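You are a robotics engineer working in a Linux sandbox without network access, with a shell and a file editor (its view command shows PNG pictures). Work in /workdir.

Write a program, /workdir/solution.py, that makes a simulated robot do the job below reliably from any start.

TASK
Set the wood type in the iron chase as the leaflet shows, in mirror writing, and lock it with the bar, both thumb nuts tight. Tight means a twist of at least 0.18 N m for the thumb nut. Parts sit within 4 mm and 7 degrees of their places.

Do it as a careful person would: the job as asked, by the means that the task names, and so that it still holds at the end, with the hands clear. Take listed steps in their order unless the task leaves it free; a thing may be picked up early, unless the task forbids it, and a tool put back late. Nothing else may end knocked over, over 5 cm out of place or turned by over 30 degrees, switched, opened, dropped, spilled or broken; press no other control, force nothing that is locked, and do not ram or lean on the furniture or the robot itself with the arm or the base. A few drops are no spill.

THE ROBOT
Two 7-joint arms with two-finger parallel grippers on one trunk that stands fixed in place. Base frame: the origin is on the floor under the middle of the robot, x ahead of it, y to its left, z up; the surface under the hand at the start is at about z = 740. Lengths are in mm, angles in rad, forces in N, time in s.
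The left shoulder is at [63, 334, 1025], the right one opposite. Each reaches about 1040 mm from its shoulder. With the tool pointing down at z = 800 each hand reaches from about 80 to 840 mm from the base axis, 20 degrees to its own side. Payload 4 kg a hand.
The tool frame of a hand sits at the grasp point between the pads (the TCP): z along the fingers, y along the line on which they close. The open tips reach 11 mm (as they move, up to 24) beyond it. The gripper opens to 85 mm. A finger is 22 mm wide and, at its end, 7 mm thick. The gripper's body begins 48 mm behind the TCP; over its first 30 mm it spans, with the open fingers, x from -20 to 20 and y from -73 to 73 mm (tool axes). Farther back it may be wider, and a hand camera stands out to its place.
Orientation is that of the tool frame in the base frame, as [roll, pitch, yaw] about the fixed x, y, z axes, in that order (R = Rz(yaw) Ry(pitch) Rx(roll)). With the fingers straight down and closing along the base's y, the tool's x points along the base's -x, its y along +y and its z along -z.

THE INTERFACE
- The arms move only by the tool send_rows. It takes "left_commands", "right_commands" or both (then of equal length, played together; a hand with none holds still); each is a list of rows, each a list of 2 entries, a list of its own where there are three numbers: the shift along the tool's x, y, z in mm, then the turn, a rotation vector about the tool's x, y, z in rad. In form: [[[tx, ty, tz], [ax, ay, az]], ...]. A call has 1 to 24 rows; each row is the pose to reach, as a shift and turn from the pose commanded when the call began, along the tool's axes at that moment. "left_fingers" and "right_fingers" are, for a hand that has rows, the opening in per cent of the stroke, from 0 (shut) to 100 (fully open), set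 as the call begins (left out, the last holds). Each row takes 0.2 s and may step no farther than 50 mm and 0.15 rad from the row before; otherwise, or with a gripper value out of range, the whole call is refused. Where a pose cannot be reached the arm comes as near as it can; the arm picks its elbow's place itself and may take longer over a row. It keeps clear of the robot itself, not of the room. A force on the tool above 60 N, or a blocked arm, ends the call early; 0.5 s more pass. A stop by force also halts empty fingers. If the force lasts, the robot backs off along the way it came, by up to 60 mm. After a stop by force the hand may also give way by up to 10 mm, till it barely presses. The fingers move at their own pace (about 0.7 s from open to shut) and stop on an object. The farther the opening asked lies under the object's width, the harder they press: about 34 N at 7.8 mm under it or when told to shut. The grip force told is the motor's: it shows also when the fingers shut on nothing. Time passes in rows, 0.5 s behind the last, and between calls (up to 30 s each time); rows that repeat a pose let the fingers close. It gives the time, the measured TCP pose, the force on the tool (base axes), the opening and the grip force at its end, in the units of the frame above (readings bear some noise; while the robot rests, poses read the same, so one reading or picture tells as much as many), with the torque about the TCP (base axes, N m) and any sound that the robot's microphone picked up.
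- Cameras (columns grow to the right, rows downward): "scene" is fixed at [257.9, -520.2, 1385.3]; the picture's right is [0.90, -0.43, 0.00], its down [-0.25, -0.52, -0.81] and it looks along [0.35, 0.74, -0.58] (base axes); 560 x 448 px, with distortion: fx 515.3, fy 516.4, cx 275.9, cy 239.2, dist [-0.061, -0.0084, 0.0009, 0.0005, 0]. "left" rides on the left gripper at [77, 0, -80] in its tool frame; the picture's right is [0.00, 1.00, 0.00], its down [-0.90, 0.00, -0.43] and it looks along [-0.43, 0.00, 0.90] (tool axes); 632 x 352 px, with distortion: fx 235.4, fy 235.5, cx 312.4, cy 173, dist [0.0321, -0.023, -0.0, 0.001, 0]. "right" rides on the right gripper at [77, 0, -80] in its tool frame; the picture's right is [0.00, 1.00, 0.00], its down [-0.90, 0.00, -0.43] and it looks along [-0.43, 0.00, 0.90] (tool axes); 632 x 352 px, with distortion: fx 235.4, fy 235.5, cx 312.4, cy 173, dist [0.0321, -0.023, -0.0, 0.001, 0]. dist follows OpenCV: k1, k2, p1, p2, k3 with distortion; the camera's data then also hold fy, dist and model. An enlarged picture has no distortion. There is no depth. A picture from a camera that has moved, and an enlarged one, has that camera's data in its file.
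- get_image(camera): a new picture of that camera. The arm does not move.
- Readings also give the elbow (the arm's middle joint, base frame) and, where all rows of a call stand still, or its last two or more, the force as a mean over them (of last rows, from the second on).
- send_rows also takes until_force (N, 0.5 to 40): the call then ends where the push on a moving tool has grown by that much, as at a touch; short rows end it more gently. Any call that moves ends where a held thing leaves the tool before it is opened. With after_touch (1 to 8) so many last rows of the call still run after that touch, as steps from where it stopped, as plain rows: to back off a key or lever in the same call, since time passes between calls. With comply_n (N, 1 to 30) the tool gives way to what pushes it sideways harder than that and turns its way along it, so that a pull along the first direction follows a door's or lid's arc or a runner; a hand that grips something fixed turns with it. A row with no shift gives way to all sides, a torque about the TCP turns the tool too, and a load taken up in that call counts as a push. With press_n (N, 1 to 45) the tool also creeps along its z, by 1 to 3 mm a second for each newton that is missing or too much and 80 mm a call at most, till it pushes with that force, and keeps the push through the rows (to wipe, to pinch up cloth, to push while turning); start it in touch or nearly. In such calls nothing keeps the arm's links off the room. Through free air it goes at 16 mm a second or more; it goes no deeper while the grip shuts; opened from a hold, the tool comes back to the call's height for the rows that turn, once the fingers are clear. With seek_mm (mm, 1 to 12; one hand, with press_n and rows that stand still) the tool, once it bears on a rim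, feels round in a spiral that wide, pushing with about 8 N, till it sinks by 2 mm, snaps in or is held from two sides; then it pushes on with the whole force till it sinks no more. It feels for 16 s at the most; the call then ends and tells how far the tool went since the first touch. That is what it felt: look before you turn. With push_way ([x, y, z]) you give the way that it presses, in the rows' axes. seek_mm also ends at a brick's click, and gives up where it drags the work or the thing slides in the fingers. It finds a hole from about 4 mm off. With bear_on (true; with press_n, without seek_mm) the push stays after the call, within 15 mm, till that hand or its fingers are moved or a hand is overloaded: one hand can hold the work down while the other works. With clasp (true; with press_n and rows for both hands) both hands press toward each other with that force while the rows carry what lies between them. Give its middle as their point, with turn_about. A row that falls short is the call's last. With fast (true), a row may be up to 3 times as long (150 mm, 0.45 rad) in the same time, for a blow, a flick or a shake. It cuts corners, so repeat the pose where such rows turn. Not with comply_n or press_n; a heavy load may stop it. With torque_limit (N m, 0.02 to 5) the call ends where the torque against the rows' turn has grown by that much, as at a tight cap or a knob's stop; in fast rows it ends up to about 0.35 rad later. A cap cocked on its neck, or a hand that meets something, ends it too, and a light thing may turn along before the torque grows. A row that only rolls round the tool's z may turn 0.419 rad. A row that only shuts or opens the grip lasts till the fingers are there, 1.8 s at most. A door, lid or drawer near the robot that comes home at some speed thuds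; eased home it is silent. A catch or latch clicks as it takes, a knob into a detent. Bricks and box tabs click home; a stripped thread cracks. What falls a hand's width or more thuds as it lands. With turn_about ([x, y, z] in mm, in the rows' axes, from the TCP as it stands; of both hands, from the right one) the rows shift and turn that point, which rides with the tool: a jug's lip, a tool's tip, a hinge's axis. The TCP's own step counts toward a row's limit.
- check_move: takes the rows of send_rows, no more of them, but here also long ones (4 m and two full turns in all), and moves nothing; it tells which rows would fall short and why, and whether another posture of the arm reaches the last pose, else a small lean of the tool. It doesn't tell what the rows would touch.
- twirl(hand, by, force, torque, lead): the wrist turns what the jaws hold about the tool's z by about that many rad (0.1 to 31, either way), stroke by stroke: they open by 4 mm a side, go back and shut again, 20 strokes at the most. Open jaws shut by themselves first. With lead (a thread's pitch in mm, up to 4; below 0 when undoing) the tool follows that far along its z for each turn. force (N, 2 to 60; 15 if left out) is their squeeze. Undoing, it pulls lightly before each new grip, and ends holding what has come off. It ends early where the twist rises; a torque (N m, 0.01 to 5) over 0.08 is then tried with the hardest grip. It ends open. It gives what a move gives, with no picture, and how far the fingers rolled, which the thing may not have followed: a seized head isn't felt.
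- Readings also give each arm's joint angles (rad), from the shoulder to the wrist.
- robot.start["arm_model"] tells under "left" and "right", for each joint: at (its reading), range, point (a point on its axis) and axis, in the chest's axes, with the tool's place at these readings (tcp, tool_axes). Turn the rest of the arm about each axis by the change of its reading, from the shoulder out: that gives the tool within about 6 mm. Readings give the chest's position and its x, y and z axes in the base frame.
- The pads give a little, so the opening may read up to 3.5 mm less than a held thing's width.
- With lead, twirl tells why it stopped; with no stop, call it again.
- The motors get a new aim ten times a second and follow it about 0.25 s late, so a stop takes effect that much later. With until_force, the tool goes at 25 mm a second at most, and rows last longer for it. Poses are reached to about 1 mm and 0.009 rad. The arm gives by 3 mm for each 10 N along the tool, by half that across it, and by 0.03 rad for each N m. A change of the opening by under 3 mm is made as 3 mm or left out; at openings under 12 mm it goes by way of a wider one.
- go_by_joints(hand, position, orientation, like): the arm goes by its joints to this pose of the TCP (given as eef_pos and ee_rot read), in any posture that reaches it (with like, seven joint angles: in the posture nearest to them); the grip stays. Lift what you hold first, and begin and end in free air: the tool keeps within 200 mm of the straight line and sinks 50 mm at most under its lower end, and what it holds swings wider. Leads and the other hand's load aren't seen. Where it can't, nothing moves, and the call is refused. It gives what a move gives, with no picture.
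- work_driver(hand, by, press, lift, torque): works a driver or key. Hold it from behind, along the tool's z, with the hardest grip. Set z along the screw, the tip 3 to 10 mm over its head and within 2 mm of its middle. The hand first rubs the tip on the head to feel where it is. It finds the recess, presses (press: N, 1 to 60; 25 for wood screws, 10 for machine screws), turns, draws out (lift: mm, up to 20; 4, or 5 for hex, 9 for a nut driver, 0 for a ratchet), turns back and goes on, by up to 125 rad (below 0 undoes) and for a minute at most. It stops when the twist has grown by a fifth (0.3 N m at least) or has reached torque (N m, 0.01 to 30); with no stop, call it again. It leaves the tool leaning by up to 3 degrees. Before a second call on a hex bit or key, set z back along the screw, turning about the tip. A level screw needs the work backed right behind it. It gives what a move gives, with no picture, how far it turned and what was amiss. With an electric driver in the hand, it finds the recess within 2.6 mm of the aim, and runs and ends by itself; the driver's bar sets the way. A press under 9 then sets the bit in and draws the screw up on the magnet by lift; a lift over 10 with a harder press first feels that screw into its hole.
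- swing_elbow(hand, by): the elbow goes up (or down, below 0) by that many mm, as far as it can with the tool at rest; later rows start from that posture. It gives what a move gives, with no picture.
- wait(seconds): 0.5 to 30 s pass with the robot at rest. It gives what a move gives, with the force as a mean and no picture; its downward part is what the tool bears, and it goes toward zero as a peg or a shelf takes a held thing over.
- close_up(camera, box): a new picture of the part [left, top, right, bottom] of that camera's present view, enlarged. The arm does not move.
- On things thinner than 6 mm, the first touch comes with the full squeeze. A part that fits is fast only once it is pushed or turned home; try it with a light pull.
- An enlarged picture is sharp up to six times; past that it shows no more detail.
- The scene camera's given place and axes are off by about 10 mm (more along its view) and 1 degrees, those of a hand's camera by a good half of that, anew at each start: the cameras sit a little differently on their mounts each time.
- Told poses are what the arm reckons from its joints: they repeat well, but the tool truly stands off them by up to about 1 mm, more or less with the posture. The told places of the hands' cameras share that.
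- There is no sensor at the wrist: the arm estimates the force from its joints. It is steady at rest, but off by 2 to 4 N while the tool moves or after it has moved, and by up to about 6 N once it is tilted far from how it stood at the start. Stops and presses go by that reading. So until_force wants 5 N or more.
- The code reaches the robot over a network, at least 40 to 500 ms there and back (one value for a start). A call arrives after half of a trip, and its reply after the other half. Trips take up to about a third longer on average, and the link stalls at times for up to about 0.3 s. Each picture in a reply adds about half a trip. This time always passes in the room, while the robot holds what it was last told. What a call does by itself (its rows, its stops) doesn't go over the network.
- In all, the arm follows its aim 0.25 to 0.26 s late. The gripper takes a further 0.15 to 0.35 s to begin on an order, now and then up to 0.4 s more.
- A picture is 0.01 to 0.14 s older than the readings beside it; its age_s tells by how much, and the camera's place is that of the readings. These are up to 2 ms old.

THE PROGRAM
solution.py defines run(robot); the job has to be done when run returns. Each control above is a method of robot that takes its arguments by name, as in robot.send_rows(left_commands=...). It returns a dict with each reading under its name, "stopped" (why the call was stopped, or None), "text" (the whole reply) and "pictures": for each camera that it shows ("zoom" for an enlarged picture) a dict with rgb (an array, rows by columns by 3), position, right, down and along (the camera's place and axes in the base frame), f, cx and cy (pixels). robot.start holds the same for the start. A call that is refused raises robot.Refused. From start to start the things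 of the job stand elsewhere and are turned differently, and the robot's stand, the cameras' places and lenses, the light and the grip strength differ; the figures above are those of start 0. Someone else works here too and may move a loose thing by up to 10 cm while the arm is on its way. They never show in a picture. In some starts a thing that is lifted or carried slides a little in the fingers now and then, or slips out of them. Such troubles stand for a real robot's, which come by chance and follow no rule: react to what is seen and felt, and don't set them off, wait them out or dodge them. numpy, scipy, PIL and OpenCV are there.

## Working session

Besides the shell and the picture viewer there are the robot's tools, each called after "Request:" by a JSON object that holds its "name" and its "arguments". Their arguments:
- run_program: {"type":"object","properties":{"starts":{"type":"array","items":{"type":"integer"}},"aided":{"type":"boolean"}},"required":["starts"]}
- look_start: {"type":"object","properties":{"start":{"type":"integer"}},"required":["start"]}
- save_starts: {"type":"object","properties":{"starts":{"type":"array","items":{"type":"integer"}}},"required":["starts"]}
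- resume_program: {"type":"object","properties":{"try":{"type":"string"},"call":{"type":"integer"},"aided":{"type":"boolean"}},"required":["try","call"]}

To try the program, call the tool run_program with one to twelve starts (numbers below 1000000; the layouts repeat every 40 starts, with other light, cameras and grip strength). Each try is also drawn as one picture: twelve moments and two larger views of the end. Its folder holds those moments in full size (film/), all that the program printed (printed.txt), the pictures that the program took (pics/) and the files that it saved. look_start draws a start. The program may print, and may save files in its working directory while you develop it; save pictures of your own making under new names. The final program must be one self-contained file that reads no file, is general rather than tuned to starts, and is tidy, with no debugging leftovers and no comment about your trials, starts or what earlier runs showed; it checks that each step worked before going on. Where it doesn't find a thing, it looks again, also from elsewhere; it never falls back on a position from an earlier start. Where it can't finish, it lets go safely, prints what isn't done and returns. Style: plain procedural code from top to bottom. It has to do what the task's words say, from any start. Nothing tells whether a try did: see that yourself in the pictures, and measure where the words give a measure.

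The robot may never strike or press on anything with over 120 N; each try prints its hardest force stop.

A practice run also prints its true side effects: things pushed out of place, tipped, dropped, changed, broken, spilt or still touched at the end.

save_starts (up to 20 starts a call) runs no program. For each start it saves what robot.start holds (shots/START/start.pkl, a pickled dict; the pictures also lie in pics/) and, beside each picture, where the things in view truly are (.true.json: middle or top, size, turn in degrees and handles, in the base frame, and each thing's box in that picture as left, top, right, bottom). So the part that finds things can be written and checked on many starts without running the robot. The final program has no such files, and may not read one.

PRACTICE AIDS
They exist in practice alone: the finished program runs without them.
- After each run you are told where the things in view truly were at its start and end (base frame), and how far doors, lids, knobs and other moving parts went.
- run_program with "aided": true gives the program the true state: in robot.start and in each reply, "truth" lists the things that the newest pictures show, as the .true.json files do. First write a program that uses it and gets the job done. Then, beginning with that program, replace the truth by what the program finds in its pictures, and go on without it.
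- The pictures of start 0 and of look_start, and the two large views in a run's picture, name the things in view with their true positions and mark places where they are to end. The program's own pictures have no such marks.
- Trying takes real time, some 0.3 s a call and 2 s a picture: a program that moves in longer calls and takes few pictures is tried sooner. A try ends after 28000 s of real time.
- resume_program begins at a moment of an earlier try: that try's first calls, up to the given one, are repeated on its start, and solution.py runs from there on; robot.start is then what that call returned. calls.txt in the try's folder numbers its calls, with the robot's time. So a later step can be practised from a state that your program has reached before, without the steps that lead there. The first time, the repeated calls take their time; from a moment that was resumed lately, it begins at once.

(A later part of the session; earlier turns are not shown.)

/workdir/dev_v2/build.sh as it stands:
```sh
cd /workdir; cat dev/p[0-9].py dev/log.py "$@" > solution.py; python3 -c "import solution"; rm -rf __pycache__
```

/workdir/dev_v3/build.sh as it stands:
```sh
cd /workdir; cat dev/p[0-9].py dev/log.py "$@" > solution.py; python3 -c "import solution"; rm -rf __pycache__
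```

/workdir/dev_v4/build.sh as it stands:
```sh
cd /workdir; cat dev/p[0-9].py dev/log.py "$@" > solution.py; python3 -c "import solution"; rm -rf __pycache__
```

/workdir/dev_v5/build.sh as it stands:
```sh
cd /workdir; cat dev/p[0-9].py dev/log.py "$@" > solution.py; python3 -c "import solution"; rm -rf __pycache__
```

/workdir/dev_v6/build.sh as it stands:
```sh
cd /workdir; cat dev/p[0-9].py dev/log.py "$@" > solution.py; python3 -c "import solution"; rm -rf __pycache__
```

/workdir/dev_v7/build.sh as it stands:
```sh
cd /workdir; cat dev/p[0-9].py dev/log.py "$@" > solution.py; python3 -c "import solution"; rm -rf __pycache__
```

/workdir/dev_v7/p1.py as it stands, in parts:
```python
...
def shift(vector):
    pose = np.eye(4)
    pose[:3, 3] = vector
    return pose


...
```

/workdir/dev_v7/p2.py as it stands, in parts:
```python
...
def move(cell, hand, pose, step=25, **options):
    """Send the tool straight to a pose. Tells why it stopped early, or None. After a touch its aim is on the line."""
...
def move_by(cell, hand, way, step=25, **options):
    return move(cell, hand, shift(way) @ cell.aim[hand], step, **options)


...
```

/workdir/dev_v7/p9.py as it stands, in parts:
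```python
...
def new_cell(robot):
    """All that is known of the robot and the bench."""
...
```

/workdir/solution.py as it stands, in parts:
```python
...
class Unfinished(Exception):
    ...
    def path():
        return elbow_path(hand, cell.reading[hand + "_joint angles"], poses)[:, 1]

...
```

Request:
{"name": "run_program", "arguments": {"starts": [30]}}

```text
start 30: the program ran to its end; ended at 1202 s after 605 calls; force stops 0; side effects: none; picture: runs/054_start30/film.png
truly, at the start (base frame, mm): iron chase middle [635.0, 60.0, 763.0], turned -90.0 degrees; letter t block middle [649.0, 340.0, 752.0], turned -91.0 degrees; letter h block middle [451.0, -102.0, 751.0], turned -104.0 degrees; letter a block middle [763.0, 188.0, 761.0], turned 89.0 degrees; letter n block middle [773.0, 28.0, 761.0], turned 170.0 degrees; letter k block middle [499.0, 127.0, 761.0], turned 103.0 degrees; red leaf block middle [598.0, 179.0, 761.0], turned 119.0 degrees; letter y block middle [707.0, -128.0, 761.0], turned -90.0 degrees; letter o block middle [722.0, 204.0, 761.0], turned 164.0 degrees; letter u block middle [655.0, 248.0, 761.0], turned -36.0 degrees; green leaf block middle [542.0, -107.0, 761.0], turned -143.0 degrees; locking bar middle [378.0, 141.0, 754.0], turned -1.0 degrees; thumb nut middle [428.0, 122.0, 748.0], turned 107.0 degrees; thumb nut middle [432.0, -44.0, 748.0], turned -126.0 degrees; yellow leaf blotter middle [527.0, -263.0, 763.0], turned -90.0 degrees; press lid middle [625.0, -263.0, 767.0], turned -90.0 degrees
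truly, at the end (base frame, mm): iron chase middle [635.0, 58.0, 763.0], turned -90.0 degrees; letter t block middle [659.0, 0.0, 769.0], turned -90.0 degrees; letter h block middle [659.0, 21.0, 769.0], turned 90.0 degrees; letter a block middle [659.0, 44.0, 769.0], turned -90.0 degrees; letter n block middle [659.0, 68.0, 769.0], turned 90.0 degrees; letter k block middle [659.0, 90.0, 769.0], turned -90.0 degrees; red leaf block middle [611.0, 2.0, 769.0], turned -90.0 degrees; letter y block middle [610.0, 25.0, 769.0], turned -90.0 degrees; letter o block middle [611.0, 46.0, 769.0], turned 90.0 degrees; letter u block middle [611.0, 67.0, 769.0], turned -90.0 degrees; green leaf block middle [611.0, 89.0, 769.0], turned -90.0 degrees; locking bar middle [636.0, 114.0, 772.0], turned -90.0 degrees; thumb nut middle [703.0, 114.0, 780.0], turned 146.0 degrees; thumb nut middle [567.0, 114.0, 780.0], turned 141.0 degrees; wing nut middle [530.0, -392.0, 758.0], turned 0.0 degrees; yellow leaf blotter middle [527.0, -263.0, 763.0], turned -90.0 degrees
The type is set and locked, both thumb nuts tight.
```

```bash
cd /workdir && grep -n -A25 "set_part bar" runs/054_start30/log.txt | cut -c1-220; grep -n "set_part" runs/054_start30/log.txt; awk '{print $1,$2,$4,$5,$6,$7,$8}' runs/053_start30/calls.txt | sed -n 395,560p | awk '{printf "%s | ", $0} NR%4==0{print ""}'
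```

```text
121:629 == set_part bar call 368  
122-629 plan bar bar [377.08 140.51 752.77] ('left', True, 2.9, 42.0, 0)  
123-635 pick bar left [ 0.25  0.2  -0.18] m0.69 #55
124-651 grip bar [-0.55 -0.18  0.36] [-0.04  0.53  0.34] m0.82 #56
125-651 chase [-0.    0.18  0.  ] 0.07 m0.94 #57
126-656 lower [-0.32  0.31 11.73] [0.7, 1.2, 0.8] True  
127-661 lower [0.08 0.01 1.73] [1.3, 0.1, 2.7] False  
128-665 sits bar [0.57 0.93 0.89] [ 1.93 -0.21  0.15] m0.43 #58
129-665 == set_part nut call 389  
130-665 plan nut nut [427.77 121.57 749.01] ('left', True, 2.6, 25.6, 0)  
131-671 pick nut left [ 1.34  0.02 -0.11] m0.64 #59
132-687 grip nut [ 0.13 -0.28  0.58] [-0.04  1.5   0.  ] m0.77 #60
133-687 chase [-0.63 -1.12  0.  ] 0.04 m0.86 #61
134-691 lower [-0.41  0.42  3.26] [-0.6, 2.8, 6.3] False  
135-696 start 0.00 23.60 [6.9, 1.2, -3.4]  
136-701 sits nut [1.27 0.9  0.  ] [ 0.74  0.05 -0.18] m0.83 #62
137-701 == set_part nut call 410  
138-701 plan nut nut [431.73 -43.09 748.98] ('left', True, 2.6, 25.6, 0)  
139-708 pick nut left [-0.16 -0.25 -0.11] m0.66 #63
140-720 grip nut [-0.68 -0.3   0.37] [-0.08  3.1   0.  ] m0.76 #64
141-720 chase [-0.01  0.47  0.  ] -0.02 m0.78 #65
142-725 lower [-0.41  0.41  3.33] [1.4, -0.4, 2.2] True  
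143-730 start 0.00 23.60 [2.5, 1.2, 1.3]  
144-735 sits nut [0.05 0.92 0.09] [0.5  0.81 0.02] m0.82 #66
145-735 == tighten  call 430  
146-737 chase [-0.26  0.52  0.  ] -0.13 m0.73 #67
23:240 == set_part T call 149  
31:269 == set_part H call 167  
44:354 == set_part A call 211  
52:389 == set_part N call 230  
60:424 == set_part K call 249  
68:457 == set_part red leaf call 268  
76:495 == set_part Y call 288  
84:529 == set_part O call 307  
92:564 == set_part U call 327  
100:592 == set_part green leaf call 345  
121:629 == set_part bar call 368  
129:665 == set_part nut call 389  
137:701 == set_part nut call 410  
395 683.8 send_rows     | 396 687.7 send_rows     | 397 691.2 send_rows     | 398 693.0 go_by_joints     | 
399 694.4 send_rows     | 400 694.5 close_up     | 401 696.2 send_rows     | 402 697.9 send_rows     | 
403 699.8 send_rows     | 404 701.1 send_rows     | 405 702.4 send_rows     | 406 704.5 send_rows     | 
407 704.7 close_up     | 408 706.5 send_rows     | 409 706.7 close_up     | 410 708.6 send_rows     | 
411 708.8 close_up     | 412 717.5 send_rows     | 413 718.6 send_rows     | 414 718.8 close_up     | 
415 720.0 send_rows     | 416 722.5 send_rows     | 417 724.4 send_rows     | 418 726.0 send_rows     | 
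419 727.5 send_rows     | 420 731.2 send_rows     | 421 733.2 go_by_joints     | 422 734.3 send_rows     | 
423 734.5 close_up     | 424 735.9 send_rows     | 425 737.6 send_rows     | 426 739.0 send_rows     | 
427 739.8 send_rows     | 428 741.8 send_rows     | 429 742.7 send_rows     | 430 743.6 send_rows     | 
431 745.6 send_rows     | 432 746.5 send_rows     | 433 747.4 send_rows     | 434 749.2 send_rows     | 
435 750.1 send_rows     | 436 751.0 send_rows     | 437 752.7 send_rows     | 438 753.6 send_rows     | 
439 757.5 send_rows     | 440 761.0 send_rows     | 441 763.0 go_by_joints     | 442 764.4 send_rows     | 
443 764.6 close_up     | 444 765.8 send_rows     | 445 767.5 send_rows     | 446 769.4 send_rows     | 
447 771.0 send_rows     | 448 772.3 send_rows     | 449 774.5 send_rows     | 450 774.6 close_up     | 
451 776.3 send_rows     | 452 776.5 close_up     | 453 778.4 send_rows     | 454 778.6 close_up     | 
455 788.2 send_rows     | 456 789.3 send_rows     | 457 789.5 close_up     | 458 790.7 send_rows     | 
459 793.2 send_rows     | 460 795.0 send_rows     | 461 796.7 send_rows     | 462 798.2 send_rows     | 
463 801.7 send_rows     | 464 803.6 go_by_joints     | 465 804.6 send_rows     | 466 804.9 close_up     | 
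467 805.9 send_rows     | 468 807.7 send_rows     | 469 809.0 send_rows     | 470 810.0 send_rows     | 
471 811.8 send_rows     | 472 812.7 send_rows     | 473 813.6 send_rows     | 474 815.5 send_rows     | 
475 816.4 send_rows     | 476 817.3 send_rows     | 477 819.1 send_rows     | 478 820.0 send_rows     | 
479 821.0 send_rows     | 480 822.7 send_rows     | 481 823.6 send_rows     | 482 827.5 send_rows     | 
483 830.8 send_rows     | 484 832.7 go_by_joints     | 485 834.0 send_rows     | 486 834.1 close_up     | 
487 835.7 send_rows     | 488 837.4 send_rows     | 489 839.3 send_rows     | 490 840.6 send_rows     | 
491 841.9 send_rows     | 492 844.1 send_rows     | 493 844.3 close_up     | 494 846.1 send_rows     | 
495 846.3 close_up     | 496 848.1 send_rows     | 497 848.3 close_up     | 498 857.9 send_rows     | 
499 859.1 send_rows     | 500 859.3 close_up     | 501 860.5 send_rows     | 502 863.0 send_rows     | 
503 864.9 send_rows     | 504 866.6 send_rows     | 505 868.1 send_rows     | 506 871.8 send_rows     | 
507 873.8 go_by_joints     | 508 874.9 send_rows     | 509 875.1 close_up     | 510 876.1 send_rows     | 
511 877.9 send_rows     | 512 879.2 send_rows     | 513 880.1 send_rows     | 514 882.3 send_rows     | 
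515 883.2 send_rows     | 516 884.1 send_rows     | 517 886.0 send_rows     | 518 886.9 send_rows     | 
519 887.8 send_rows     | 520 889.7 send_rows     | 521 890.6 send_rows     | 522 891.5 send_rows     | 
523 893.3 send_rows     | 524 894.2 send_rows     | 525 898.1 send_rows     | 526 901.4 send_rows     | 
527 903.5 go_by_joints     | 528 904.8 send_rows     | 529 905.0 close_up     | 530 906.5 send_rows     | 
531 908.2 send_rows     | 532 910.1 send_rows     | 533 911.8 send_rows     | 534 913.1 send_rows     | 
535 915.2 send_rows     | 536 915.5 close_up     | 537 917.3 send_rows     | 538 917.5 close_up     | 
539 919.4 send_rows     | 540 919.6 close_up     | 541 928.0 send_rows     | 542 929.3 send_rows     | 
543 929.5 close_up     | 544 930.8 send_rows     | 545 933.3 send_rows     | 546 935.1 send_rows     | 
547 936.8 send_rows     | 548 938.3 send_rows     | 549 942.0 send_rows     | 550 943.9 go_by_joints     | 
551 945.0 send_rows     | 552 945.2 close_up     | 553 946.8 send_rows     | 554 948.5 send_rows     | 
555 949.8 send_rows     | 556 950.8 send_rows     | 557 952.9 send_rows     | 558 953.8 send_rows     | 
559 954.8 send_rows     | 560 956.6 send_rows     | 
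```

View /workdir/runs/053_start30/film.png

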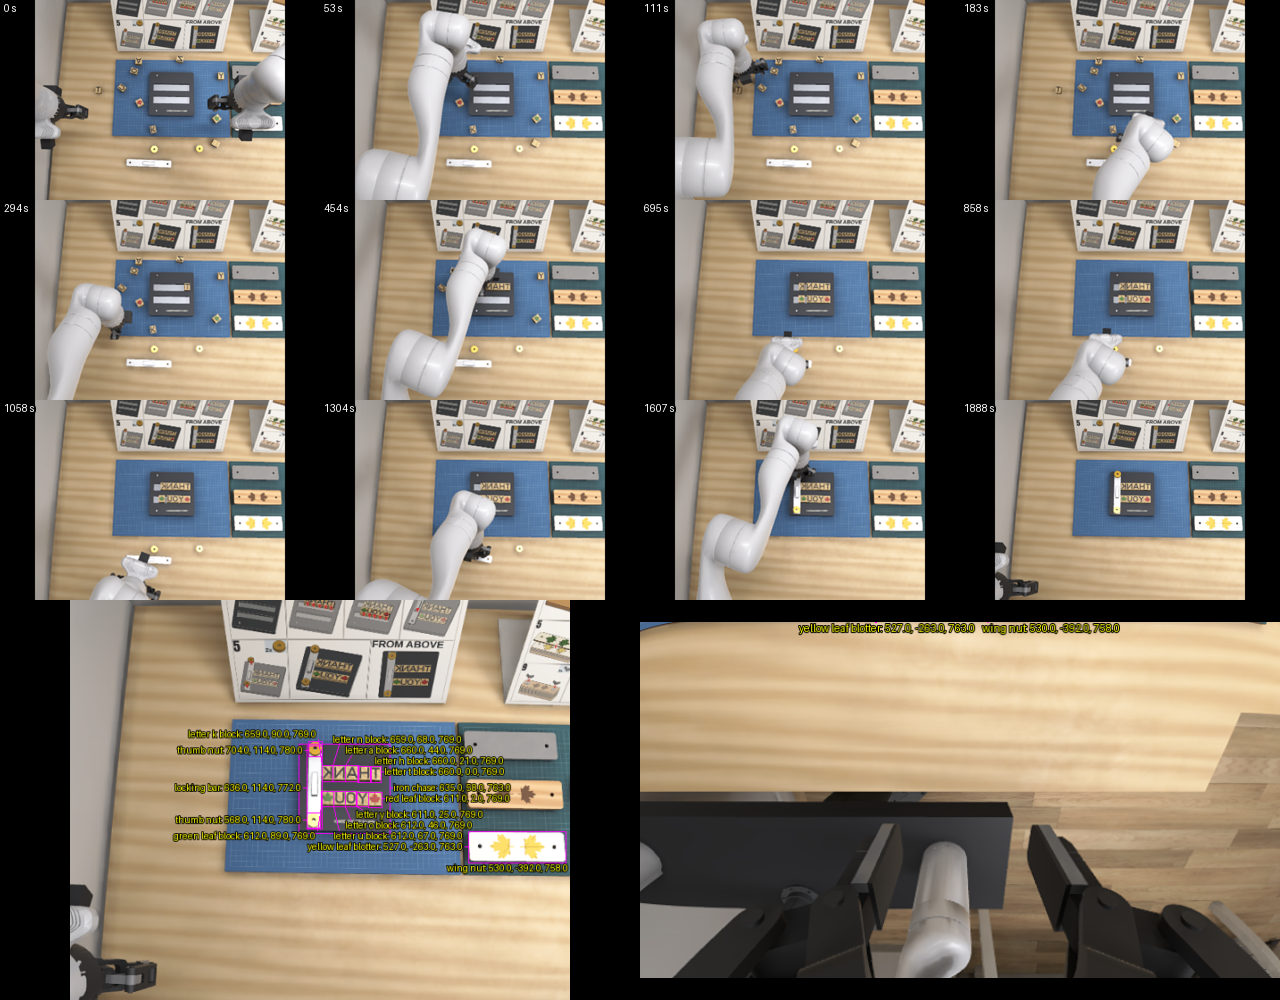

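```bash
cd /workdir && sed -n 372,396p runs/053_start30/calls.txt | awk '{printf "%s | ", $0} NR%4==0{print ""}'; cat > dev/x_peek.py <<'EOF'
def run(robot):
    s = robot.start
    print(s['text'][:900])
    for cam in ('scene', 'left'):
        r = robot.get_image(camera=cam)
        for t in r.get('truth', []) if isinstance(r.get('truth'), list) else r.get('truth', {}).items():
            print(cam, t)
    robot.close_up(camera='left', box=[160, 60, 470, 240])
    robot.close_up(camera='scene', box=[220, 140, 380, 268])
EOF
cp dev/x_peek.py solution.py; cat dev/p2.py
```

```text
372 648.5 s send_rows | 373 651.0 s send_rows | 374 652.9 s send_rows | 375 654.6 s send_rows | 
376 656.1 s send_rows | 377 659.7 s send_rows | 378 661.5 s go_by_joints | 379 662.6 s send_rows | 
380 662.8 s close_up | 381 663.9 s send_rows | 382 667.0 s send_rows | 383 668.1 s send_rows | 
384 669.0 s send_rows | 385 671.0 s send_rows | 386 672.0 s send_rows | 387 673.0 s send_rows | 
388 674.8 s send_rows | 389 676.0 s send_rows | 390 676.9 s send_rows | 391 678.7 s send_rows | 
392 679.8 s send_rows | 393 680.7 s send_rows | 394 682.5 s send_rows | 395 683.8 s send_rows | 
396 687.7 s send_rows | 
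# ---------------------------------------------------------------- the arms

UPPER_ARM, FOREARM, HAND_LENGTH = 420.8, 314.4, 309.5
REACH = 722                      # shoulder to wrist, with the elbow still a little bent
WRIST_ROLL = 2.88
SHOULDER = {"left": np.array([60.0, 330, 1025]), "right": np.array([60.0, -330, 1025])}
PARKED = {"left": np.array([330.0, 360, 1060]), "right": np.array([330.0, -360, 1060])}
JOINT_SIGNS = {"left": np.array([-1, 1, 1, 1, 1, 1, 1]), "right": np.array([1, 1, -1, 1, -1, 1, -1])}
JOINT_AXES, LINKS = np.array([Z, Y, Z, Y, Z, Y, Z]), (0, 0, UPPER_ARM, 0, FOREARM, 0, HAND_LENGTH)
ELBOW_ROOM = 65.0                # from the elbow's middle to the wall
FINGERS_DOWN = turn(Y * np.pi)
STROKE = 85.0
OUT_OF_REACH = "out of reach"


def wrist_offset(hand, tool):
    return tool[:3, 3] - HAND_LENGTH * tool[:3, 2] - SHOULDER[hand]


def joint_angles(hand, tool):
    """The joint angles for a tool pose, with the elbow up."""
    arm = wrist_offset(hand, tool)
    span = np.linalg.norm(arm)
    elbow = np.arccos(np.clip((span ** 2 - UPPER_ARM ** 2 - FOREARM ** 2) / (2 * UPPER_ARM * FOREARM), -1, 0.99))
    lean = np.arccos(arm[2] / span) - np.arctan2(FOREARM * np.sin(elbow), UPPER_ARM + FOREARM * np.cos(elbow))
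    rest = (turn(Z * heading(arm)) @ turn(Y * (lean + elbow))).T @ tool
    wrist = [np.arctan2(rest[1, 2], rest[0, 2]), np.arccos(rest[2, 2]), np.arctan2(-rest[2, 1], rest[2, 0])]
    return JOINT_SIGNS[hand] * np.array([heading(arm), lean, 0, elbow] + wrist)


def strain(hand, tool):
    """How near a pose is to the arm's limits: 0 is at ease, infinite out of reach or at the other, parked arm."""
    span = np.linalg.norm(wrist_offset(hand, tool))
    ahead, across, _ = apply(tool, -Z * HAND_LENGTH) - PARKED[hand] * [1, -1, 1]
    if not 270 < span < REACH or np.hypot(max(0, ahead), across) < 200:
        return np.inf
    sideways, bend, roll = abs(joint_angles(hand, tool)[4:])
    margins = [(REACH - span) / 25, (1.3 - sideways) / 0.15, (bend - 0.25) / 0.1, (1.95 - bend) / 0.1,
               (WRIST_ROLL - roll) / 0.4]
    return np.inf if min(margins) < 0 else sum(max(0, 1 - margin) for margin in margins)


def joint_frames(hand, joints):
    frames = [shift(SHOULDER[hand])]
    for angle, axis, length in zip(JOINT_SIGNS[hand] * joints, JOINT_AXES, LINKS):
        frames.append(frames[-1] @ turn(axis * angle) @ shift(Z * length))
    return np.array(frames)


def elbow_path(hand, joints, poses):
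    """Where the elbow will be as the tool goes through poses: the arm moves its joints as little as it can."""
    frames, path = joint_frames(hand, joints), []
    for pose in poses:
        tool, axes = frames[-1] @ turn(Z * np.pi), np.einsum("nij,nj->ni", frames[:-1, :3, :3], JOINT_AXES)
        jacobian = np.c_[np.cross(axes, tool[:3, 3] - frames[:-1, :3, 3]), axes].T
        step = np.r_[pose[:3, 3] - tool[:3, 3], rotation_vector(pose @ inverse(tool))]
        joints = joints + JOINT_SIGNS[hand] * (np.linalg.pinv(jacobian) @ step)
        frames = joint_frames(hand, joints)
        path.append(frames[3, :3, 3])


def command(cell, control, **arguments):
    cell.reading = getattr(cell.robot, control)(**arguments)
    if "left the tool" in str(cell.reading["stopped"]):
        print("A part has slipped out of the fingers.")
    return cell.reading


def tool_pose(cell, hand):
    pose = shift(cell.reading[hand + "_eef_pos"])
    pose[:3, :3] = Rotation.from_euler("xyz", cell.reading[hand + "_ee_rot"]).as_matrix()
    return pose


def opening(cell, hand):
    return cell.reading[hand + "_gripper_width"]


def clear_of_wall(cell, hand, poses):
    """Those first poses in which the elbow stays off the wall. An elbow that hangs toward it is raised."""
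    def path():
        return elbow_path(hand, cell.reading[hand + "_joint angles"], poses)[:, 1]

    limit = cell.wall - ELBOW_ROOM
    for _ in range(3):
        if cell.reading[hand + "_joint angles"][2] < -0.15 and path().max() > limit:
            command(cell, "swing_elbow", hand=hand, by=200)
    near = path() > max(limit, cell.reading[hand + "_elbow"][1] + 10)
    return poses[:max(1, near.argmax())] if near.any() else poses


def follow(cell, hand, poses, **options):
    """Send the tool through poses. Tells why it stopped early, or None."""
    while poses:
        leg = clear_of_wall(cell, hand, poses[:24])
        steps = [inverse(cell.aim[hand]) @ pose for pose in leg]
        rows = [[step[:3, 3].tolist(), rotation_vector(step).tolist()] for step in steps]
        reply = command(cell, "send_rows", **{hand + "_commands": rows}, **options)
        if reply["stopped"] or OUT_OF_REACH in reply["text"]:
            cell.aim[hand] = tool_pose(cell, hand)
            return reply["stopped"] or OUT_OF_REACH
        cell.aim[hand], poses = leg[-1], poses[len(leg):]
    return None


def line(start, end, step):
    """Poses along the straight way from start to end."""
    way, spin = end[:3, 3] - start[:3, 3], rotation_vector(inverse(start) @ end)
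    count = int(max(np.linalg.norm(way) / step, np.linalg.norm(spin) / 0.12)) + 1
    return [shift(way * share) @ start @ turn(spin * share) for share in np.arange(1, count + 1) / count]


def move(cell, hand, pose, step=25, **options):
    """Send the tool straight to a pose. Tells why it stopped early, or None. After a touch its aim is on the line."""
    start = cell.aim[hand]
    stopped = follow(cell, hand, line(start, pose, step), **options)
    if "on the row's line" in str(stopped):
        cell.aim[hand] = min(line(start, pose, 0.1), key=lambda aim: np.linalg.norm((aim - cell.aim[hand])[:3, 3]))
    return stopped


def move_by(cell, hand, way, step=25, **options):
    return move(cell, hand, shift(way) @ cell.aim[hand], step, **options)


def sweep(cell, hand, start, end):
    """Poses from start to end that turn the hand the way round that the wrist allows."""
    tilts = [swing(-Z, pose[:3, 2]) for pose in (start, end)]
    yaws = [heading(-(turn(-tilt) @ pose)[:3, 0]) for tilt, pose in zip(tilts, (start, end))]
    joints = JOINT_SIGNS[hand] * (joint_angles(hand, end) - cell.reading[hand + "_joint angles"])
    expected = joints[0] + joints[2] + joints[4] * 0.3 - joints[6]
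    spin = expected + wrap(yaws[1] - yaws[0] - expected)
    way, lean = end[:3, 3] - start[:3, 3], tilts[1] - tilts[0]
    count = int(max(np.linalg.norm(way) / 40, (abs(spin) + np.linalg.norm(lean)) / 0.14)) + 1
    return [shift(start[:3, 3] + way * share) @ turn(tilts[0] + lean * share)
            @ turn(Z * (yaws[0] + spin * share)) @ FINGERS_DOWN for share in np.arange(1, count + 1) / count]


def astray(cell, hand):
    """Whether the tool stands farther from its aim than play explains, or the elbow has sunk to a side."""
    error = inverse(cell.aim[hand]) @ tool_pose(cell, hand)
    LOG("EVENT astray", error[:3, 3], rotation_vector(error) / DEG) if np.linalg.norm(error[:3, 3]) > 2.5 or np.linalg.norm(rotation_vector(error)) > DEG else 0
    return (np.linalg.norm(error[:3, 3]) > 2.5 or np.linalg.norm(rotation_vector(error)) > DEG
            or abs(cell.reading[hand + "_joint angles"][2]) > 0.35)


def fingers(hand, width):
    """The option of a move that sets the fingers to a width."""
    return {hand + "_fingers": float(np.clip(width / STROKE * 100, 0, 100))}


def set_fingers(cell, hand, width):
    follow(cell, hand, [cell.aim[hand]], **fingers(hand, width))


def go_elbow_up(cell, hand, pose):
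    """Go to a pose by the joints, with the elbow up. Tells whether the arm did."""
    try:
        reply = command(cell, "go_by_joints", hand=hand, position=pose[:3, 3].tolist(),
                        orientation=Rotation.from_matrix(pose[:3, :3]).as_euler("xyz").tolist(),
                        like=joint_angles(hand, pose).tolist())
    except cell.robot.Refused:
        return False
    cell.aim[hand] = tool_pose(cell, hand) if reply["stopped"] else pose
    return not reply["stopped"]
```

Request:
{"name": "resume_program", "arguments": {"try": "053_start30", "call": 425, "aided": true}}

```text
start 30: the program ran to its end; ended at 739 s after 4 calls; force stops 0; side effects: chase bar is still touched; picture: runs/055_start30/film.png
truly, at the start (base frame, mm): iron chase middle [635.0, 60.0, 763.0], turned -90.0 degrees; letter t block middle [649.0, 340.0, 752.0], turned -91.0 degrees; letter h block middle [451.0, -102.0, 751.0], turned -104.0 degrees; letter a block middle [763.0, 188.0, 761.0], turned 89.0 degrees; letter n block middle [773.0, 28.0, 761.0], turned 170.0 degrees; letter k block middle [499.0, 127.0, 761.0], turned 103.0 degrees; red leaf block middle [598.0, 179.0, 761.0], turned 119.0 degrees; letter y block middle [707.0, -128.0, 761.0], turned -90.0 degrees; letter o block middle [722.0, 204.0, 761.0], turned 164.0 degrees; letter u block middle [655.0, 248.0, 761.0], turned -36.0 degrees; green leaf block middle [542.0, -107.0, 761.0], turned -143.0 degrees; locking bar middle [378.0, 141.0, 754.0], turned -1.0 degrees; thumb nut middle [428.0, 122.0, 748.0], turned 107.0 degrees; thumb nut middle [432.0, -44.0, 748.0], turned -126.0 degrees; yellow leaf blotter middle [527.0, -263.0, 763.0], turned -90.0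 degrees; press lid middle [625.0, -263.0, 767.0], turned -90.0 degrees
truly, at the end (base frame, mm): iron chase middle [635.0, 59.0, 763.0], turned -90.0 degrees; letter t block middle [659.0, 1.0, 769.0], turned -90.0 degrees; letter h block middle [660.0, 22.0, 769.0], turned 90.0 degrees; letter a block middle [660.0, 45.0, 769.0], turned -90.0 degrees; letter n block middle [659.0, 69.0, 769.0], turned 90.0 degrees; letter k block middle [659.0, 97.0, 769.0], turned -90.0 degrees; red leaf block middle [611.0, 3.0, 769.0], turned -90.0 degrees; letter y block middle [611.0, 26.0, 769.0], turned -90.0 degrees; letter o block middle [612.0, 47.0, 769.0], turned 90.0 degrees; letter u block middle [611.0, 68.0, 769.0], turned -90.0 degrees; green leaf block middle [611.0, 97.0, 769.0], turned -90.0 degrees; locking bar middle [636.0, 115.0, 794.0], turned 90.0 degrees; thumb nut middle [428.0, 122.0, 748.0], turned 107.0 degrees; thumb nut middle [432.0, -44.0, 748.0], turned -126.0 degrees; blue project board middle [625.0, 60.0, 744.0], turned -90.0 degrees; type leaflet middle [910.0, 66.0, 873.0], turned -89.0 degrees
.0]}
scene {'name': 'type leaflet', 'centre': [910.0, 66.0, 873.0], 'size': [420.0, 193.0, 265.0], 'yaw': -89.0, 'tilt': 0, 'foot_top_z': [740.0, 1005.0]}
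left {'name': 'iron chase', 'centre': [635.0, 59.0, 763.0], 'size': [168.0, 168.0, 29.0], 'yaw': -90.0, 'tilt': 0, 'foot_top_z': [749.0, 778.0]}
left {'name': 'letter t block', 'centre': [659.0, 1.0, 769.0], 'size': [20.0, 26.0, 23.0], 'yaw': -90.0, 'tilt': 0, 'foot_top_z': [757.0, 780.0]}
left {'name': 'letter h block', 'centre': [660.0, 22.0, 769.0], 'size': [22.0, 26.0, 23.0], 'yaw': 90.0, 'tilt': 0, 'foot_top_z': [757.0, 780.0]}
left {'name': 'letter a block', 'centre': [660.0, 45.0, 769.0], 'size': [24.0, 26.0, 23.0], 'yaw': -90.0, 'tilt': 0, 'foot_top_z': [757.0, 780.0]}
left {'name': 'letter n block', 'centre': [659.0, 69.0, 769.0], 'size': [23.0, 26.0, 23.0], 'yaw': 90.0, 'tilt': 0, 'foot_top_z': [757.0, 780.0]}
left {'name': 'letter k block', 'centre': [659.0, 97.0, 769.0], 'size': [21.0, 26.0, 23.0], 'yaw': -90.0, 'tilt': 0, 'foot_top_z': [757.0, 780.0]}
left {'name': 'red leaf block', 'centre': [611.0, 3.0, 769.0], 'size': [24.0, 26.0, 23.0], 'yaw': -90.0, 'tilt': 0, 'foot_top_z': [757.0, 780.0]}
left {'name': 'letter y block', 'centre': [611.0, 26.0, 769.0], 'size': [22.0, 26.0, 23.0], 'yaw': -90.0, 'tilt': 0, 'foot_top_z': [757.0, 780.0]}
left {'name': 'letter o block', 'centre': [612.0, 47.0, 769.0], 'size': [20.0, 26.0, 23.0], 'yaw': 90.0, 'tilt': 0, 'foot_top_z': [757.0, 780.0]}
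left {'name': 'letter u block', 'centre': [611.0, 68.0, 769.0], 'size': [20.0, 26.0, 23.0], 'yaw': -90.0, 'tilt': 0, 'foot_top_z': [757.0, 780.0]}
left {'name': 'green leaf block', 'centre': [611.0, 97.0, 769.0], 'size': [24.0, 26.0, 23.0], 'yaw': -90.0, 'tilt': 0, 'foot_top_z': [757.0, 780.0]}
left {'name': 'locking bar', 'centre': [636.0, 115.0, 794.0], 'size': [24.0, 162.0, 28.0], 'yaw': 90.0, 'tilt': 2, 'foot_top_z': [780.0, 809.0]}
left {'name': 'thumb nut', 'centre': [428.0, 122.0, 748.0], 'size': [26.0, 26.0, 16.0], 'yaw': 107.0, 'tilt': 0, 'foot_top_z': [740.0, 756.0]}
left {'name': 'thumb nut', 'centre': [432.0, -44.0, 748.0], 'size': [26.0, 26.0, 16.0], 'yaw': -126.0, 'tilt': 0, 'foot_top_z': [740.0, 756.0]}
left {'name': 'blue project board', 'centre': [625.0, 60.0, 744.0], 'size': [440.0, 300.0, 9.0], 'yaw': -90.0, 'tilt': 0, 'foot_top_z': [740.0, 749.0]}
left {'name': 'type leaflet', 'centre': [910.0, 66.0, 873.0], 'size': [420.0, 193.0, 265.0], 'yaw': -89.0, 'tilt': 0, 'foot_top_z': [740.0, 1005.0]}
```

```bash
cd /workdir && cat > /tmp/a.py <<'EOF'
exec(open('/workdir/dev/off.py').read())
d='/workdir/runs/053_start30'
calls=[int(l.split()[0]) for l in open(d+'/calls.txt') if 'close_up' in l]
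fs=sorted(glob.glob(d+'/pics/*_zoom.png'),key=lambda f:int(os.path.basename(f).split('_')[0]))
print(len(fs),len(calls))
sel=[(c,f) for c,f in zip(calls,fs) if c in (368,369,370,380,423,466,509) or 355<c<372]
print([c for c,f in sel])
ims=[np.array(Image.open(f).convert('RGB')) for c,f in sel]
W=Image.new('RGB',(632*2,352*((len(ims)+1)//2)))
for i,im in enumerate(ims): W.paste(Image.fromarray(im).resize((632,352)),(632*(i%2),352*(i//2)))
W.save('/workdir/pics/b.png')
print([c for c in calls if c>700])
EOF
python /tmp/a.py; cat > dev/x_peek.py <<'EOF'
def run(robot):
    s = robot.start
    print(s['text'][:700])
    for t in robot.get_image(camera='scene')['truth']:
        if any(k in t['name'] for k in ('chase', 'bar', ' k ', 'green', ' n ', ' u ')): print(t)
    robot.close_up(camera='left', box=[160, 20, 470, 200])
EOF
cp dev/x_peek.py solution.py
```

```text
183 183
[356, 363, 365, 367, 371, 380, 423, 466, 509]
[706, 708, 710, 713, 721, 741, 748, 750, 752, 755, 763, 781, 785, 793, 802, 806, 815, 824, 827, 830, 832, 834, 837, 902, 904, 906, 908, 910, 912, 914, 916, 919, 988, 990, 992, 994, 996, 999]
```

View /workdir/pics/b.png

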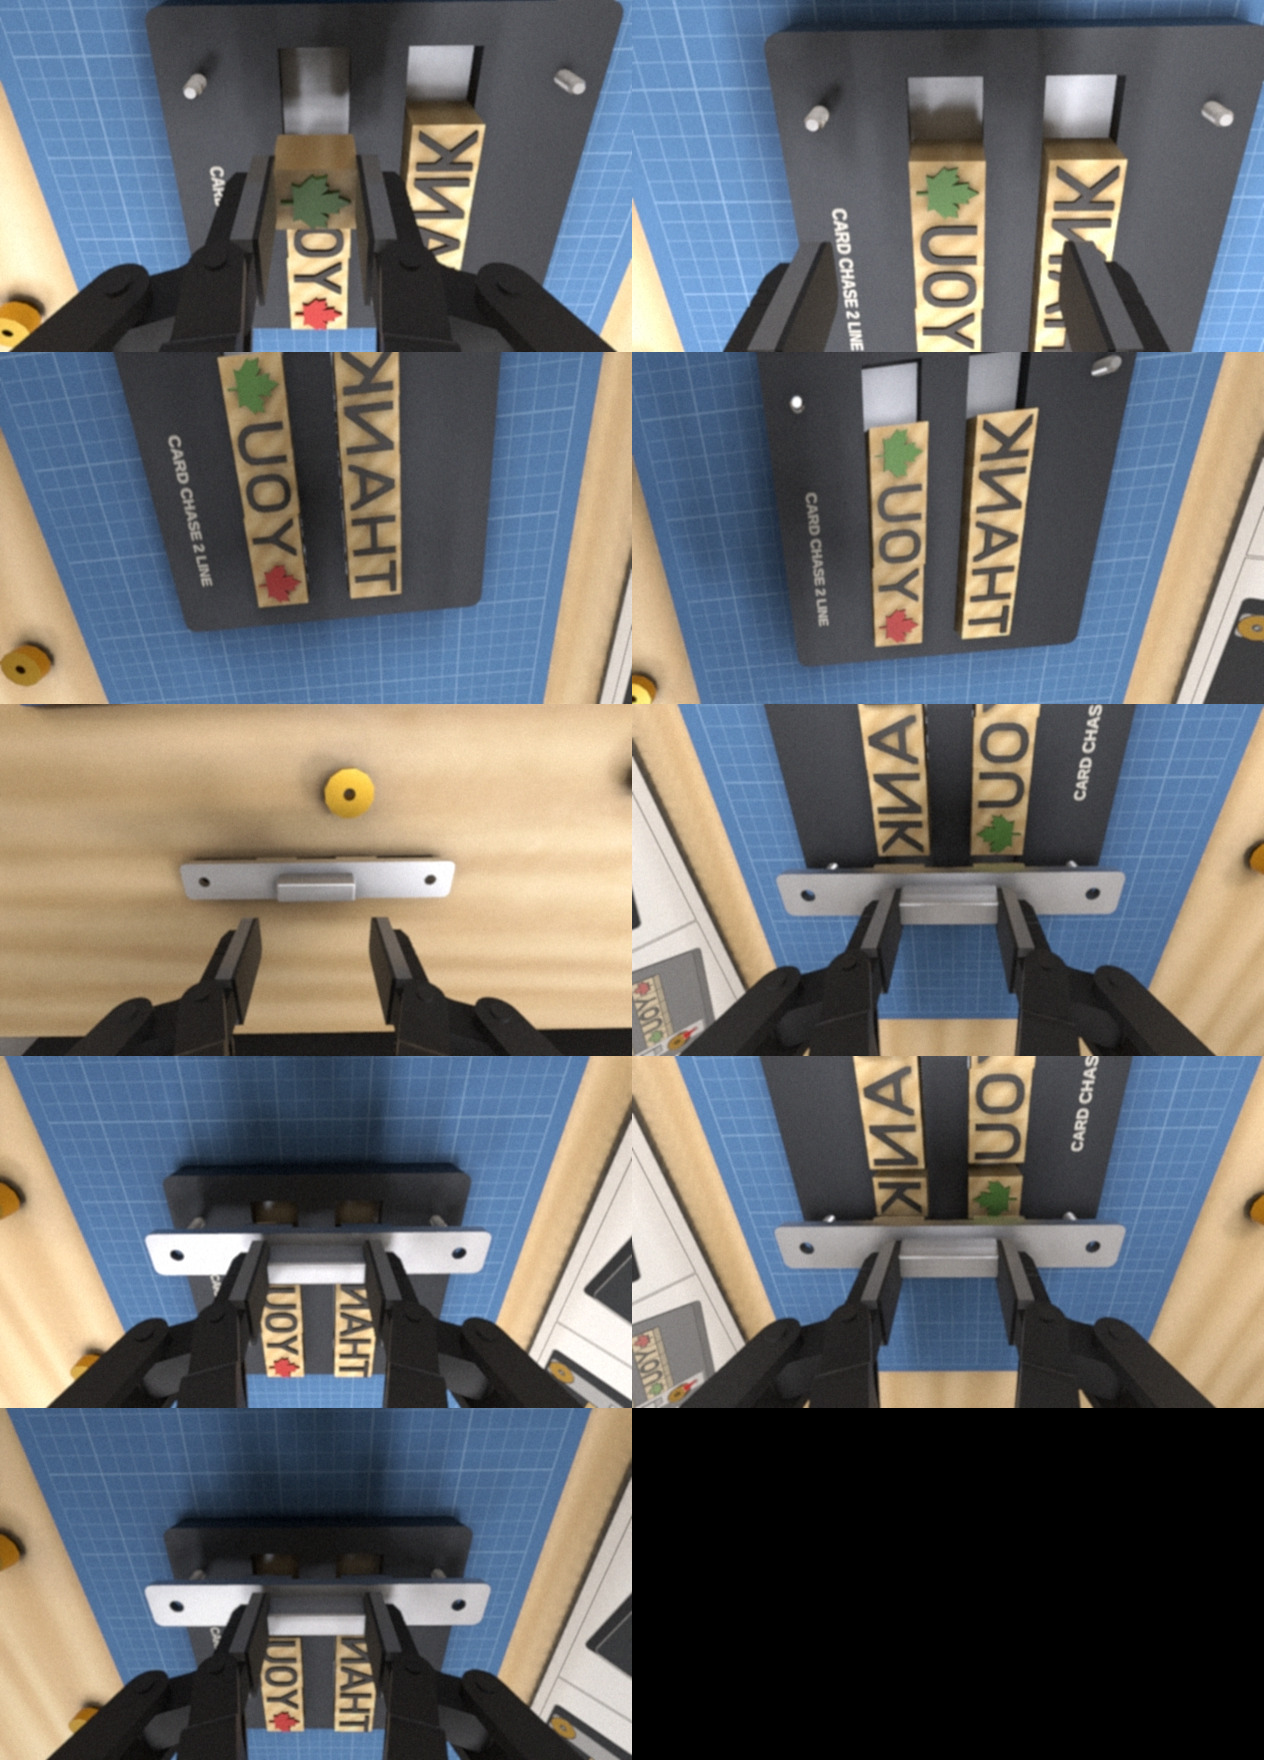

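Request:
{"name": "resume_program", "arguments": {"try": "053_start30", "call": 382, "aided": true}}

```text
start 30: the program ran to its end; ended at 668 s after 2 calls; force stops 0; side effects: chase bar is still touched; picture: runs/056_start30/film.png
truly, at the start (base frame, mm): iron chase middle [635.0, 60.0, 763.0], turned -90.0 degrees; letter t block middle [649.0, 340.0, 752.0], turned -91.0 degrees; letter h block middle [451.0, -102.0, 751.0], turned -104.0 degrees; letter a block middle [763.0, 188.0, 761.0], turned 89.0 degrees; letter n block middle [773.0, 28.0, 761.0], turned 170.0 degrees; letter k block middle [499.0, 127.0, 761.0], turned 103.0 degrees; red leaf block middle [598.0, 179.0, 761.0], turned 119.0 degrees; letter y block middle [707.0, -128.0, 761.0], turned -90.0 degrees; letter o block middle [722.0, 204.0, 761.0], turned 164.0 degrees; letter u block middle [655.0, 248.0, 761.0], turned -36.0 degrees; green leaf block middle [542.0, -107.0, 761.0], turned -143.0 degrees; locking bar middle [378.0, 141.0, 754.0], turned -1.0 degrees; thumb nut middle [428.0, 122.0, 748.0], turned 107.0 degrees; thumb nut middle [432.0, -44.0, 748.0], turned -126.0 degrees; yellow leaf blotter middle [527.0, -263.0, 763.0], turned -90.0 degrees; press lid middle [625.0, -263.0, 767.0], turned -90.0 degrees
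truly, at the end (base frame, mm): iron chase middle [635.0, 60.0, 763.0], turned -90.0 degrees; letter t block middle [660.0, 2.0, 769.0], turned -90.0 degrees; letter h block middle [660.0, 23.0, 769.0], turned 90.0 degrees; letter a block middle [660.0, 46.0, 769.0], turned -90.0 degrees; letter n block middle [659.0, 69.0, 769.0], turned 90.0 degrees; letter k block middle [659.0, 91.0, 769.0], turned -90.0 degrees; red leaf block middle [611.0, 3.0, 769.0], turned -90.0 degrees; letter y block middle [611.0, 26.0, 769.0], turned -90.0 degrees; letter o block middle [611.0, 47.0, 769.0], turned 90.0 degrees; letter u block middle [611.0, 68.0, 769.0], turned -90.0 degrees; green leaf block middle [611.0, 90.0, 769.0], turned -90.0 degrees; locking bar middle [636.0, 114.0, 783.0], turned -90.0 degrees; thumb nut middle [428.0, 122.0, 748.0], turned 107.0 degrees; thumb nut middle [432.0, -44.0, 748.0], turned -126.0 degrees; blue project board middle [625.0, 60.0, 744.0], turned -90.0 degrees; type leaflet middle [910.0, 66.0, 873.0], turned -89.0 degrees
time: 667.0
left_eef_pos: [635.5, 115.1, 809.3]
left_ee_rot: [3.141, 0.01, -1.57]
left_wrist_force: [-0.2, 0.2, 1.0]
left_moment: [0.04, 0.09, 0.17]
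left_gripper_width: 44.1
left_finger_force: 34.2
left_joint angles: [0.356, 0.944, -0.005, 1.134, 0.016, 1.066, 1.204]
left_elbow: [380.8, 216.0, 1272.2]
right_eef_pos: [330.3, -359.8, 1060.7]
right_ee_rot: [3.141, 0.003, -0.002]
right_wrist_force: [-0.5, 0.6, -0.7]
right_moment: [-0.04, -0.04, 0.2]
right_gripper_width: 60.0
right_finger_force: 0.1
right_joint angles: [0.199, -0.089, 0.284, 1.895, 0.026, 1.335, 0.077]
right_elbow: [25.9, -343.1, 1444.0]
left joints allow a turn about the tool's z of: [2.269, -4.887]
chest position: [0.2, 0.2, 10
{'name': 'iron chase', 'centre': [635.0, 60.0, 763.0], 'size': [168.0, 168.0, 29.0], 'yaw': -90.0, 'tilt': 0, 'foot_top_z': [749.0, 778.0]}
{'name': 'letter n block', 'centre': [659.0, 69.0, 769.0], 'size': [23.0, 26.0, 23.0], 'yaw': 90.0, 'tilt': 0, 'foot_top_z': [757.0, 780.0]}
{'name': 'letter k block', 'centre': [659.0, 91.0, 769.0], 'size': [21.0, 26.0, 23.0], 'yaw': -90.0, 'tilt': 0, 'foot_top_z': [757.0, 780.0]}
{'name': 'letter u block', 'centre': [611.0, 68.0, 769.0], 'size': [20.0, 26.0, 23.0], 'yaw': -90.0, 'tilt': 0, 'foot_top_z': [757.0, 780.0]}
{'name': 'green leaf block', 'centre': [611.0, 90.0, 769.0], 'size': [24.0, 26.0, 23.0], 'yaw': -90.0, 'tilt': 0, 'foot_top_z': [757.0, 780.0]}
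{'name': 'locking bar', 'centre': [636.0, 114.0, 783.0], 'size': [24.0, 162.0, 28.0], 'yaw': -90.0, 'tilt': 0, 'foot_top_z': [768.0, 797.0]}
```

```bash
cd /workdir && cat > dev/x_peek.py <<'EOF'
def run(robot):
    cell = new_cell(robot); cell.hand = 'left'
    def show(tag):
        T = {t['name']: t for t in robot.get_image(camera='left')['truth']}
        print(tag, cell.reading['left_eef_pos'], cell.reading['left_wrist_force'], bool(cell.reading['stopped']), *[(k[:8], T[k]['centre'], T[k]['tilt']) for k in ('iron chase', 'locking bar', 'letter k block', 'green leaf block') if k in T])
    cell.reading = dict(cell.reading, stopped=None)
    show('start')
    goal = shift(-Z * 10.8) @ cell.aim['left']
    for x, y in ((-1, 0), (1, 0), (0, 1.2), (0, -1.2)):
        move(cell, 'left', shift(Z * 15) @ goal, 3); show('up')
        tool = shift([y, -x, -1]) @ goal
        move(cell, 'left', shift(Z * (cell.aim['left'][2, 3] - tool[2, 3] - 2)) @ tool, 3); show('over %s %s' % (x, y))
        move(cell, 'left', tool, 1.5, until_force=8); show('low')
    move(cell, 'left', shift(Z * 15) @ goal, 3); show('up')
    move_by(cell, 'left', Z * 30, 2, until_force=8); show('out')
EOF
sh dev/build.sh dev/x_peek.py
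for f in runs/04[0-9]*/log.txt runs/05[0-9]*/log.txt; do awk -v f=$f '/== set_part bar/{on=1;s=""} on&&/ lower /{s=s" "$0; sub(/.*lower \[/,"",$0); split($0,a,"]"); n=split(a[1],b," "); o=o" "b[n]} on&&/sits bar/{print f, o, $0; on=0; o=""}' $f; done | cut -c1-150
```

```text
runs/041_start80/log.txt  1.79 1065 sits bar [0.42 0.01 0.89] [-3.39 -0.27 -0.16] m0.60 #68
runs/041_start82/log.txt  1.77 1424 sits bar [ 0.86 -0.16  0.6 ] [-3.3  -0.31  0.1 ] m0.63 #76
runs/041_start83/log.txt  1.75 1261 sits bar [ 0.35 -0.26  0.11] [-1.94 -0.24  0.29] m0.61 #69
runs/041_start84/log.txt  1.75 758 sits bar [ 0.99 -0.96  0.78] [2.39 0.65 0.24] m0.59 #61
runs/041_start85/log.txt  1.52 1780 sits bar [-0.7   0.81  0.23] [-2.24  0.15 -0.13] m0.66 #79
runs/041_start86/log.txt  1.29 1623 sits bar [-0.29 -0.41  0.58] [-3.12  0.35  0.08] m0.67 #80
runs/045_start87/log.txt  1.59 757 sits bar [-0.06  0.29  0.47] [-3.07 -0.11  0.26] m0.55 #61
runs/045_start88/log.txt  1.51 1567 sits bar [ 0.27 -0.48  0.53] [-3.02  0.46 -0.26] m0.68 #79
runs/045_start89/log.txt  1.24 1364 sits bar [-0.09  0.56 -0.19] [-1.75 -0.26  0.14] m0.67 #75
runs/045_start90/log.txt  1.48 1070 sits bar [-0.32 -0.23  0.15] [ 1.05 -0.2  -0.04] m0.61 #69
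runs/045_start91/log.txt  1.23 814 sits bar [ 0.19 -0.1   0.4 ] [2.24 0.6  0.04] m0.64 #61
runs/045_start92/log.txt  1.43 1683 sits bar [ 0.22 -0.67  0.68] [ 2.25 -0.73 -0.16] m0.56 #74
runs/045_start93/log.txt  1.37 2535 sits bar [-0.22  0.76  0.5 ] [-1.54 -0.21 -0.05] m0.65 #108
runs/045_start94/log.txt  1.78 1419 sits bar [-0.37 -0.14  1.03] [-2.72  0.1   0.11] m0.57 #77
runs/047_start100/log.txt  1.25 997 sits bar [ 0.65 -0.09  0.6 ] [-2.93  0.35  0.02] m0.60 #69
runs/047_start102/log.txt  1.43 1121 sits bar [ 0.2  -0.05  0.53] [-2.74  0.14 -0.06] m0.64 #70
runs/047_start95/log.txt  1.11 900 sits bar [ 0.44 -0.9   0.74] [ 1.62 -0.23 -0.  ] m0.49 #60
runs/047_start96/log.txt  1.62 1376 sits bar [0.08 0.04 0.8 ] [-3.02  0.47 -0.19] m0.53 #77
runs/047_start97/log.txt  1.85 1669 sits bar [0.03 0.13 0.87] [-2.48  0.06 -0.02] m0.58 #93
runs/047_start98/log.txt  1.39 1874 sits bar [ 0.6  -0.16  0.07] [-2.76 -0.13  0.05] m0.64 #83
runs/047_start99/log.txt  1.59 1099 sits bar [-0.1  -0.68  0.37] [-2.81  0.07 -0.02] m0.68 #69
runs/048_start101/log.txt  0.58 896 sits bar [0.94 0.59 0.35] [ 1.44 -0.09 -0.28] m0.53 #21
runs/050_start103/log.txt  1.59 962 sits bar [-0.12 -0.49  0.46] [-2.35  0.27 -0.14] m0.69 #64
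runs/050_start104/log.txt  0.99 1120 sits bar [ 0.36 -0.24  0.32] [ 1.77 -0.03 -0.1 ] m0.50 #65
runs/050_start105/log.txt  1.04 1092 sits bar [0.94 0.73 0.51] [-2.4   0.39 -0.27] m0.62 #68
runs/050_start106/log.txt  1.06 984 sits bar [ 0.   -0.51  0.4 ] [-1.88  0.08 -0.23] m0.67 #67
runs/050_start107/log.txt  1.08 1312 sits bar [-0.23  0.18  0.38] [-2.46 -0.02 -0.09] m0.67 #71
runs/050_start108/log.txt  1.52 1171 sits bar [-0.22  0.18  0.29] [-3.13  0.14  0.22] m0.64 #65
runs/050_start109/log.txt  1.79 1295 sits bar [0.62 0.69 1.15] [1.5  0.33 0.07] m0.62 #77
runs/050_start120/log.txt  1.27 1025 sits bar [-0.09  0.18  0.78] [-3.03 -0.23  0.13] m0.58 #67
runs/054_start30/log.txt  11.73 1.73 665 sits bar [0.57 0.93 0.89] [ 1.93 -0.21  0.15] m0.43 #58
```

Request:
{"name": "resume_program", "arguments": {"try": "053_start30", "call": 382, "aided": true}}

```text
start 30: the program crashed; ended at 667 s after 0 calls; force stops 0; side effects: chase bar is still touched; picture: runs/057_start30/film.png
truly, at the start (base frame, mm): iron chase middle [635.0, 60.0, 763.0], turned -90.0 degrees; letter t block middle [649.0, 340.0, 752.0], turned -91.0 degrees; letter h block middle [451.0, -102.0, 751.0], turned -104.0 degrees; letter a block middle [763.0, 188.0, 761.0], turned 89.0 degrees; letter n block middle [773.0, 28.0, 761.0], turned 170.0 degrees; letter k block middle [499.0, 127.0, 761.0], turned 103.0 degrees; red leaf block middle [598.0, 179.0, 761.0], turned 119.0 degrees; letter y block middle [707.0, -128.0, 761.0], turned -90.0 degrees; letter o block middle [722.0, 204.0, 761.0], turned 164.0 degrees; letter u block middle [655.0, 248.0, 761.0], turned -36.0 degrees; green leaf block middle [542.0, -107.0, 761.0], turned -143.0 degrees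; locking bar middle [378.0, 141.0, 754.0], turned -1.0 degrees; thumb nut middle [428.0, 122.0, 748.0], turned 107.0 degrees; thumb nut middle [432.0, -44.0, 748.0], turned -126.0 degrees; yellow leaf blotter middle [527.0, -263.0, 763.0], turned -90.0 degrees; press lid middle [625.0, -263.0, 767.0], turned -90.0 degrees
truly, at the end (base frame, mm): iron chase middle [635.0, 60.0, 763.0], turned -90.0 degrees; letter t block middle [660.0, 2.0, 769.0], turned -90.0 degrees; letter h block middle [660.0, 23.0, 769.0], turned 90.0 degrees; letter a block middle [660.0, 46.0, 769.0], turned -90.0 degrees; letter n block middle [659.0, 69.0, 769.0], turned 90.0 degrees; letter k block middle [659.0, 91.0, 769.0], turned -90.0 degrees; red leaf block middle [611.0, 3.0, 769.0], turned -90.0 degrees; letter y block middle [611.0, 26.0, 769.0], turned -90.0 degrees; letter o block middle [611.0, 47.0, 769.0], turned 90.0 degrees; letter u block middle [611.0, 68.0, 769.0], turned -90.0 degrees; green leaf block middle [611.0, 90.0, 769.0], turned -90.0 degrees; locking bar middle [636.0, 114.0, 783.0], turned -90.0 degrees; thumb nut middle [428.0, 122.0, 748.0], turned 107.0 degrees; thumb nut middle [432.0, -44.0, 748.0], turned -126.0 degrees; blue project board middle [625.0, 60.0, 744.0], turned -90.0 degrees; type leaflet middle [910.0, 66.0, 873.0], turned -89.0 degrees
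Traceback (most recent call last):
  File "solution.py", line 1907, in run
    cell = new_cell(robot); cell.hand = 'left'
  File "solution.py", line 1810, in new_cell
    cell.lens = {hand: robot.start["pictures"][hand] for hand in SHOULDER}
                       ~~~~~~~~~~~~~~~~~~~~~~~^^^^^^
KeyError: 'left'
```

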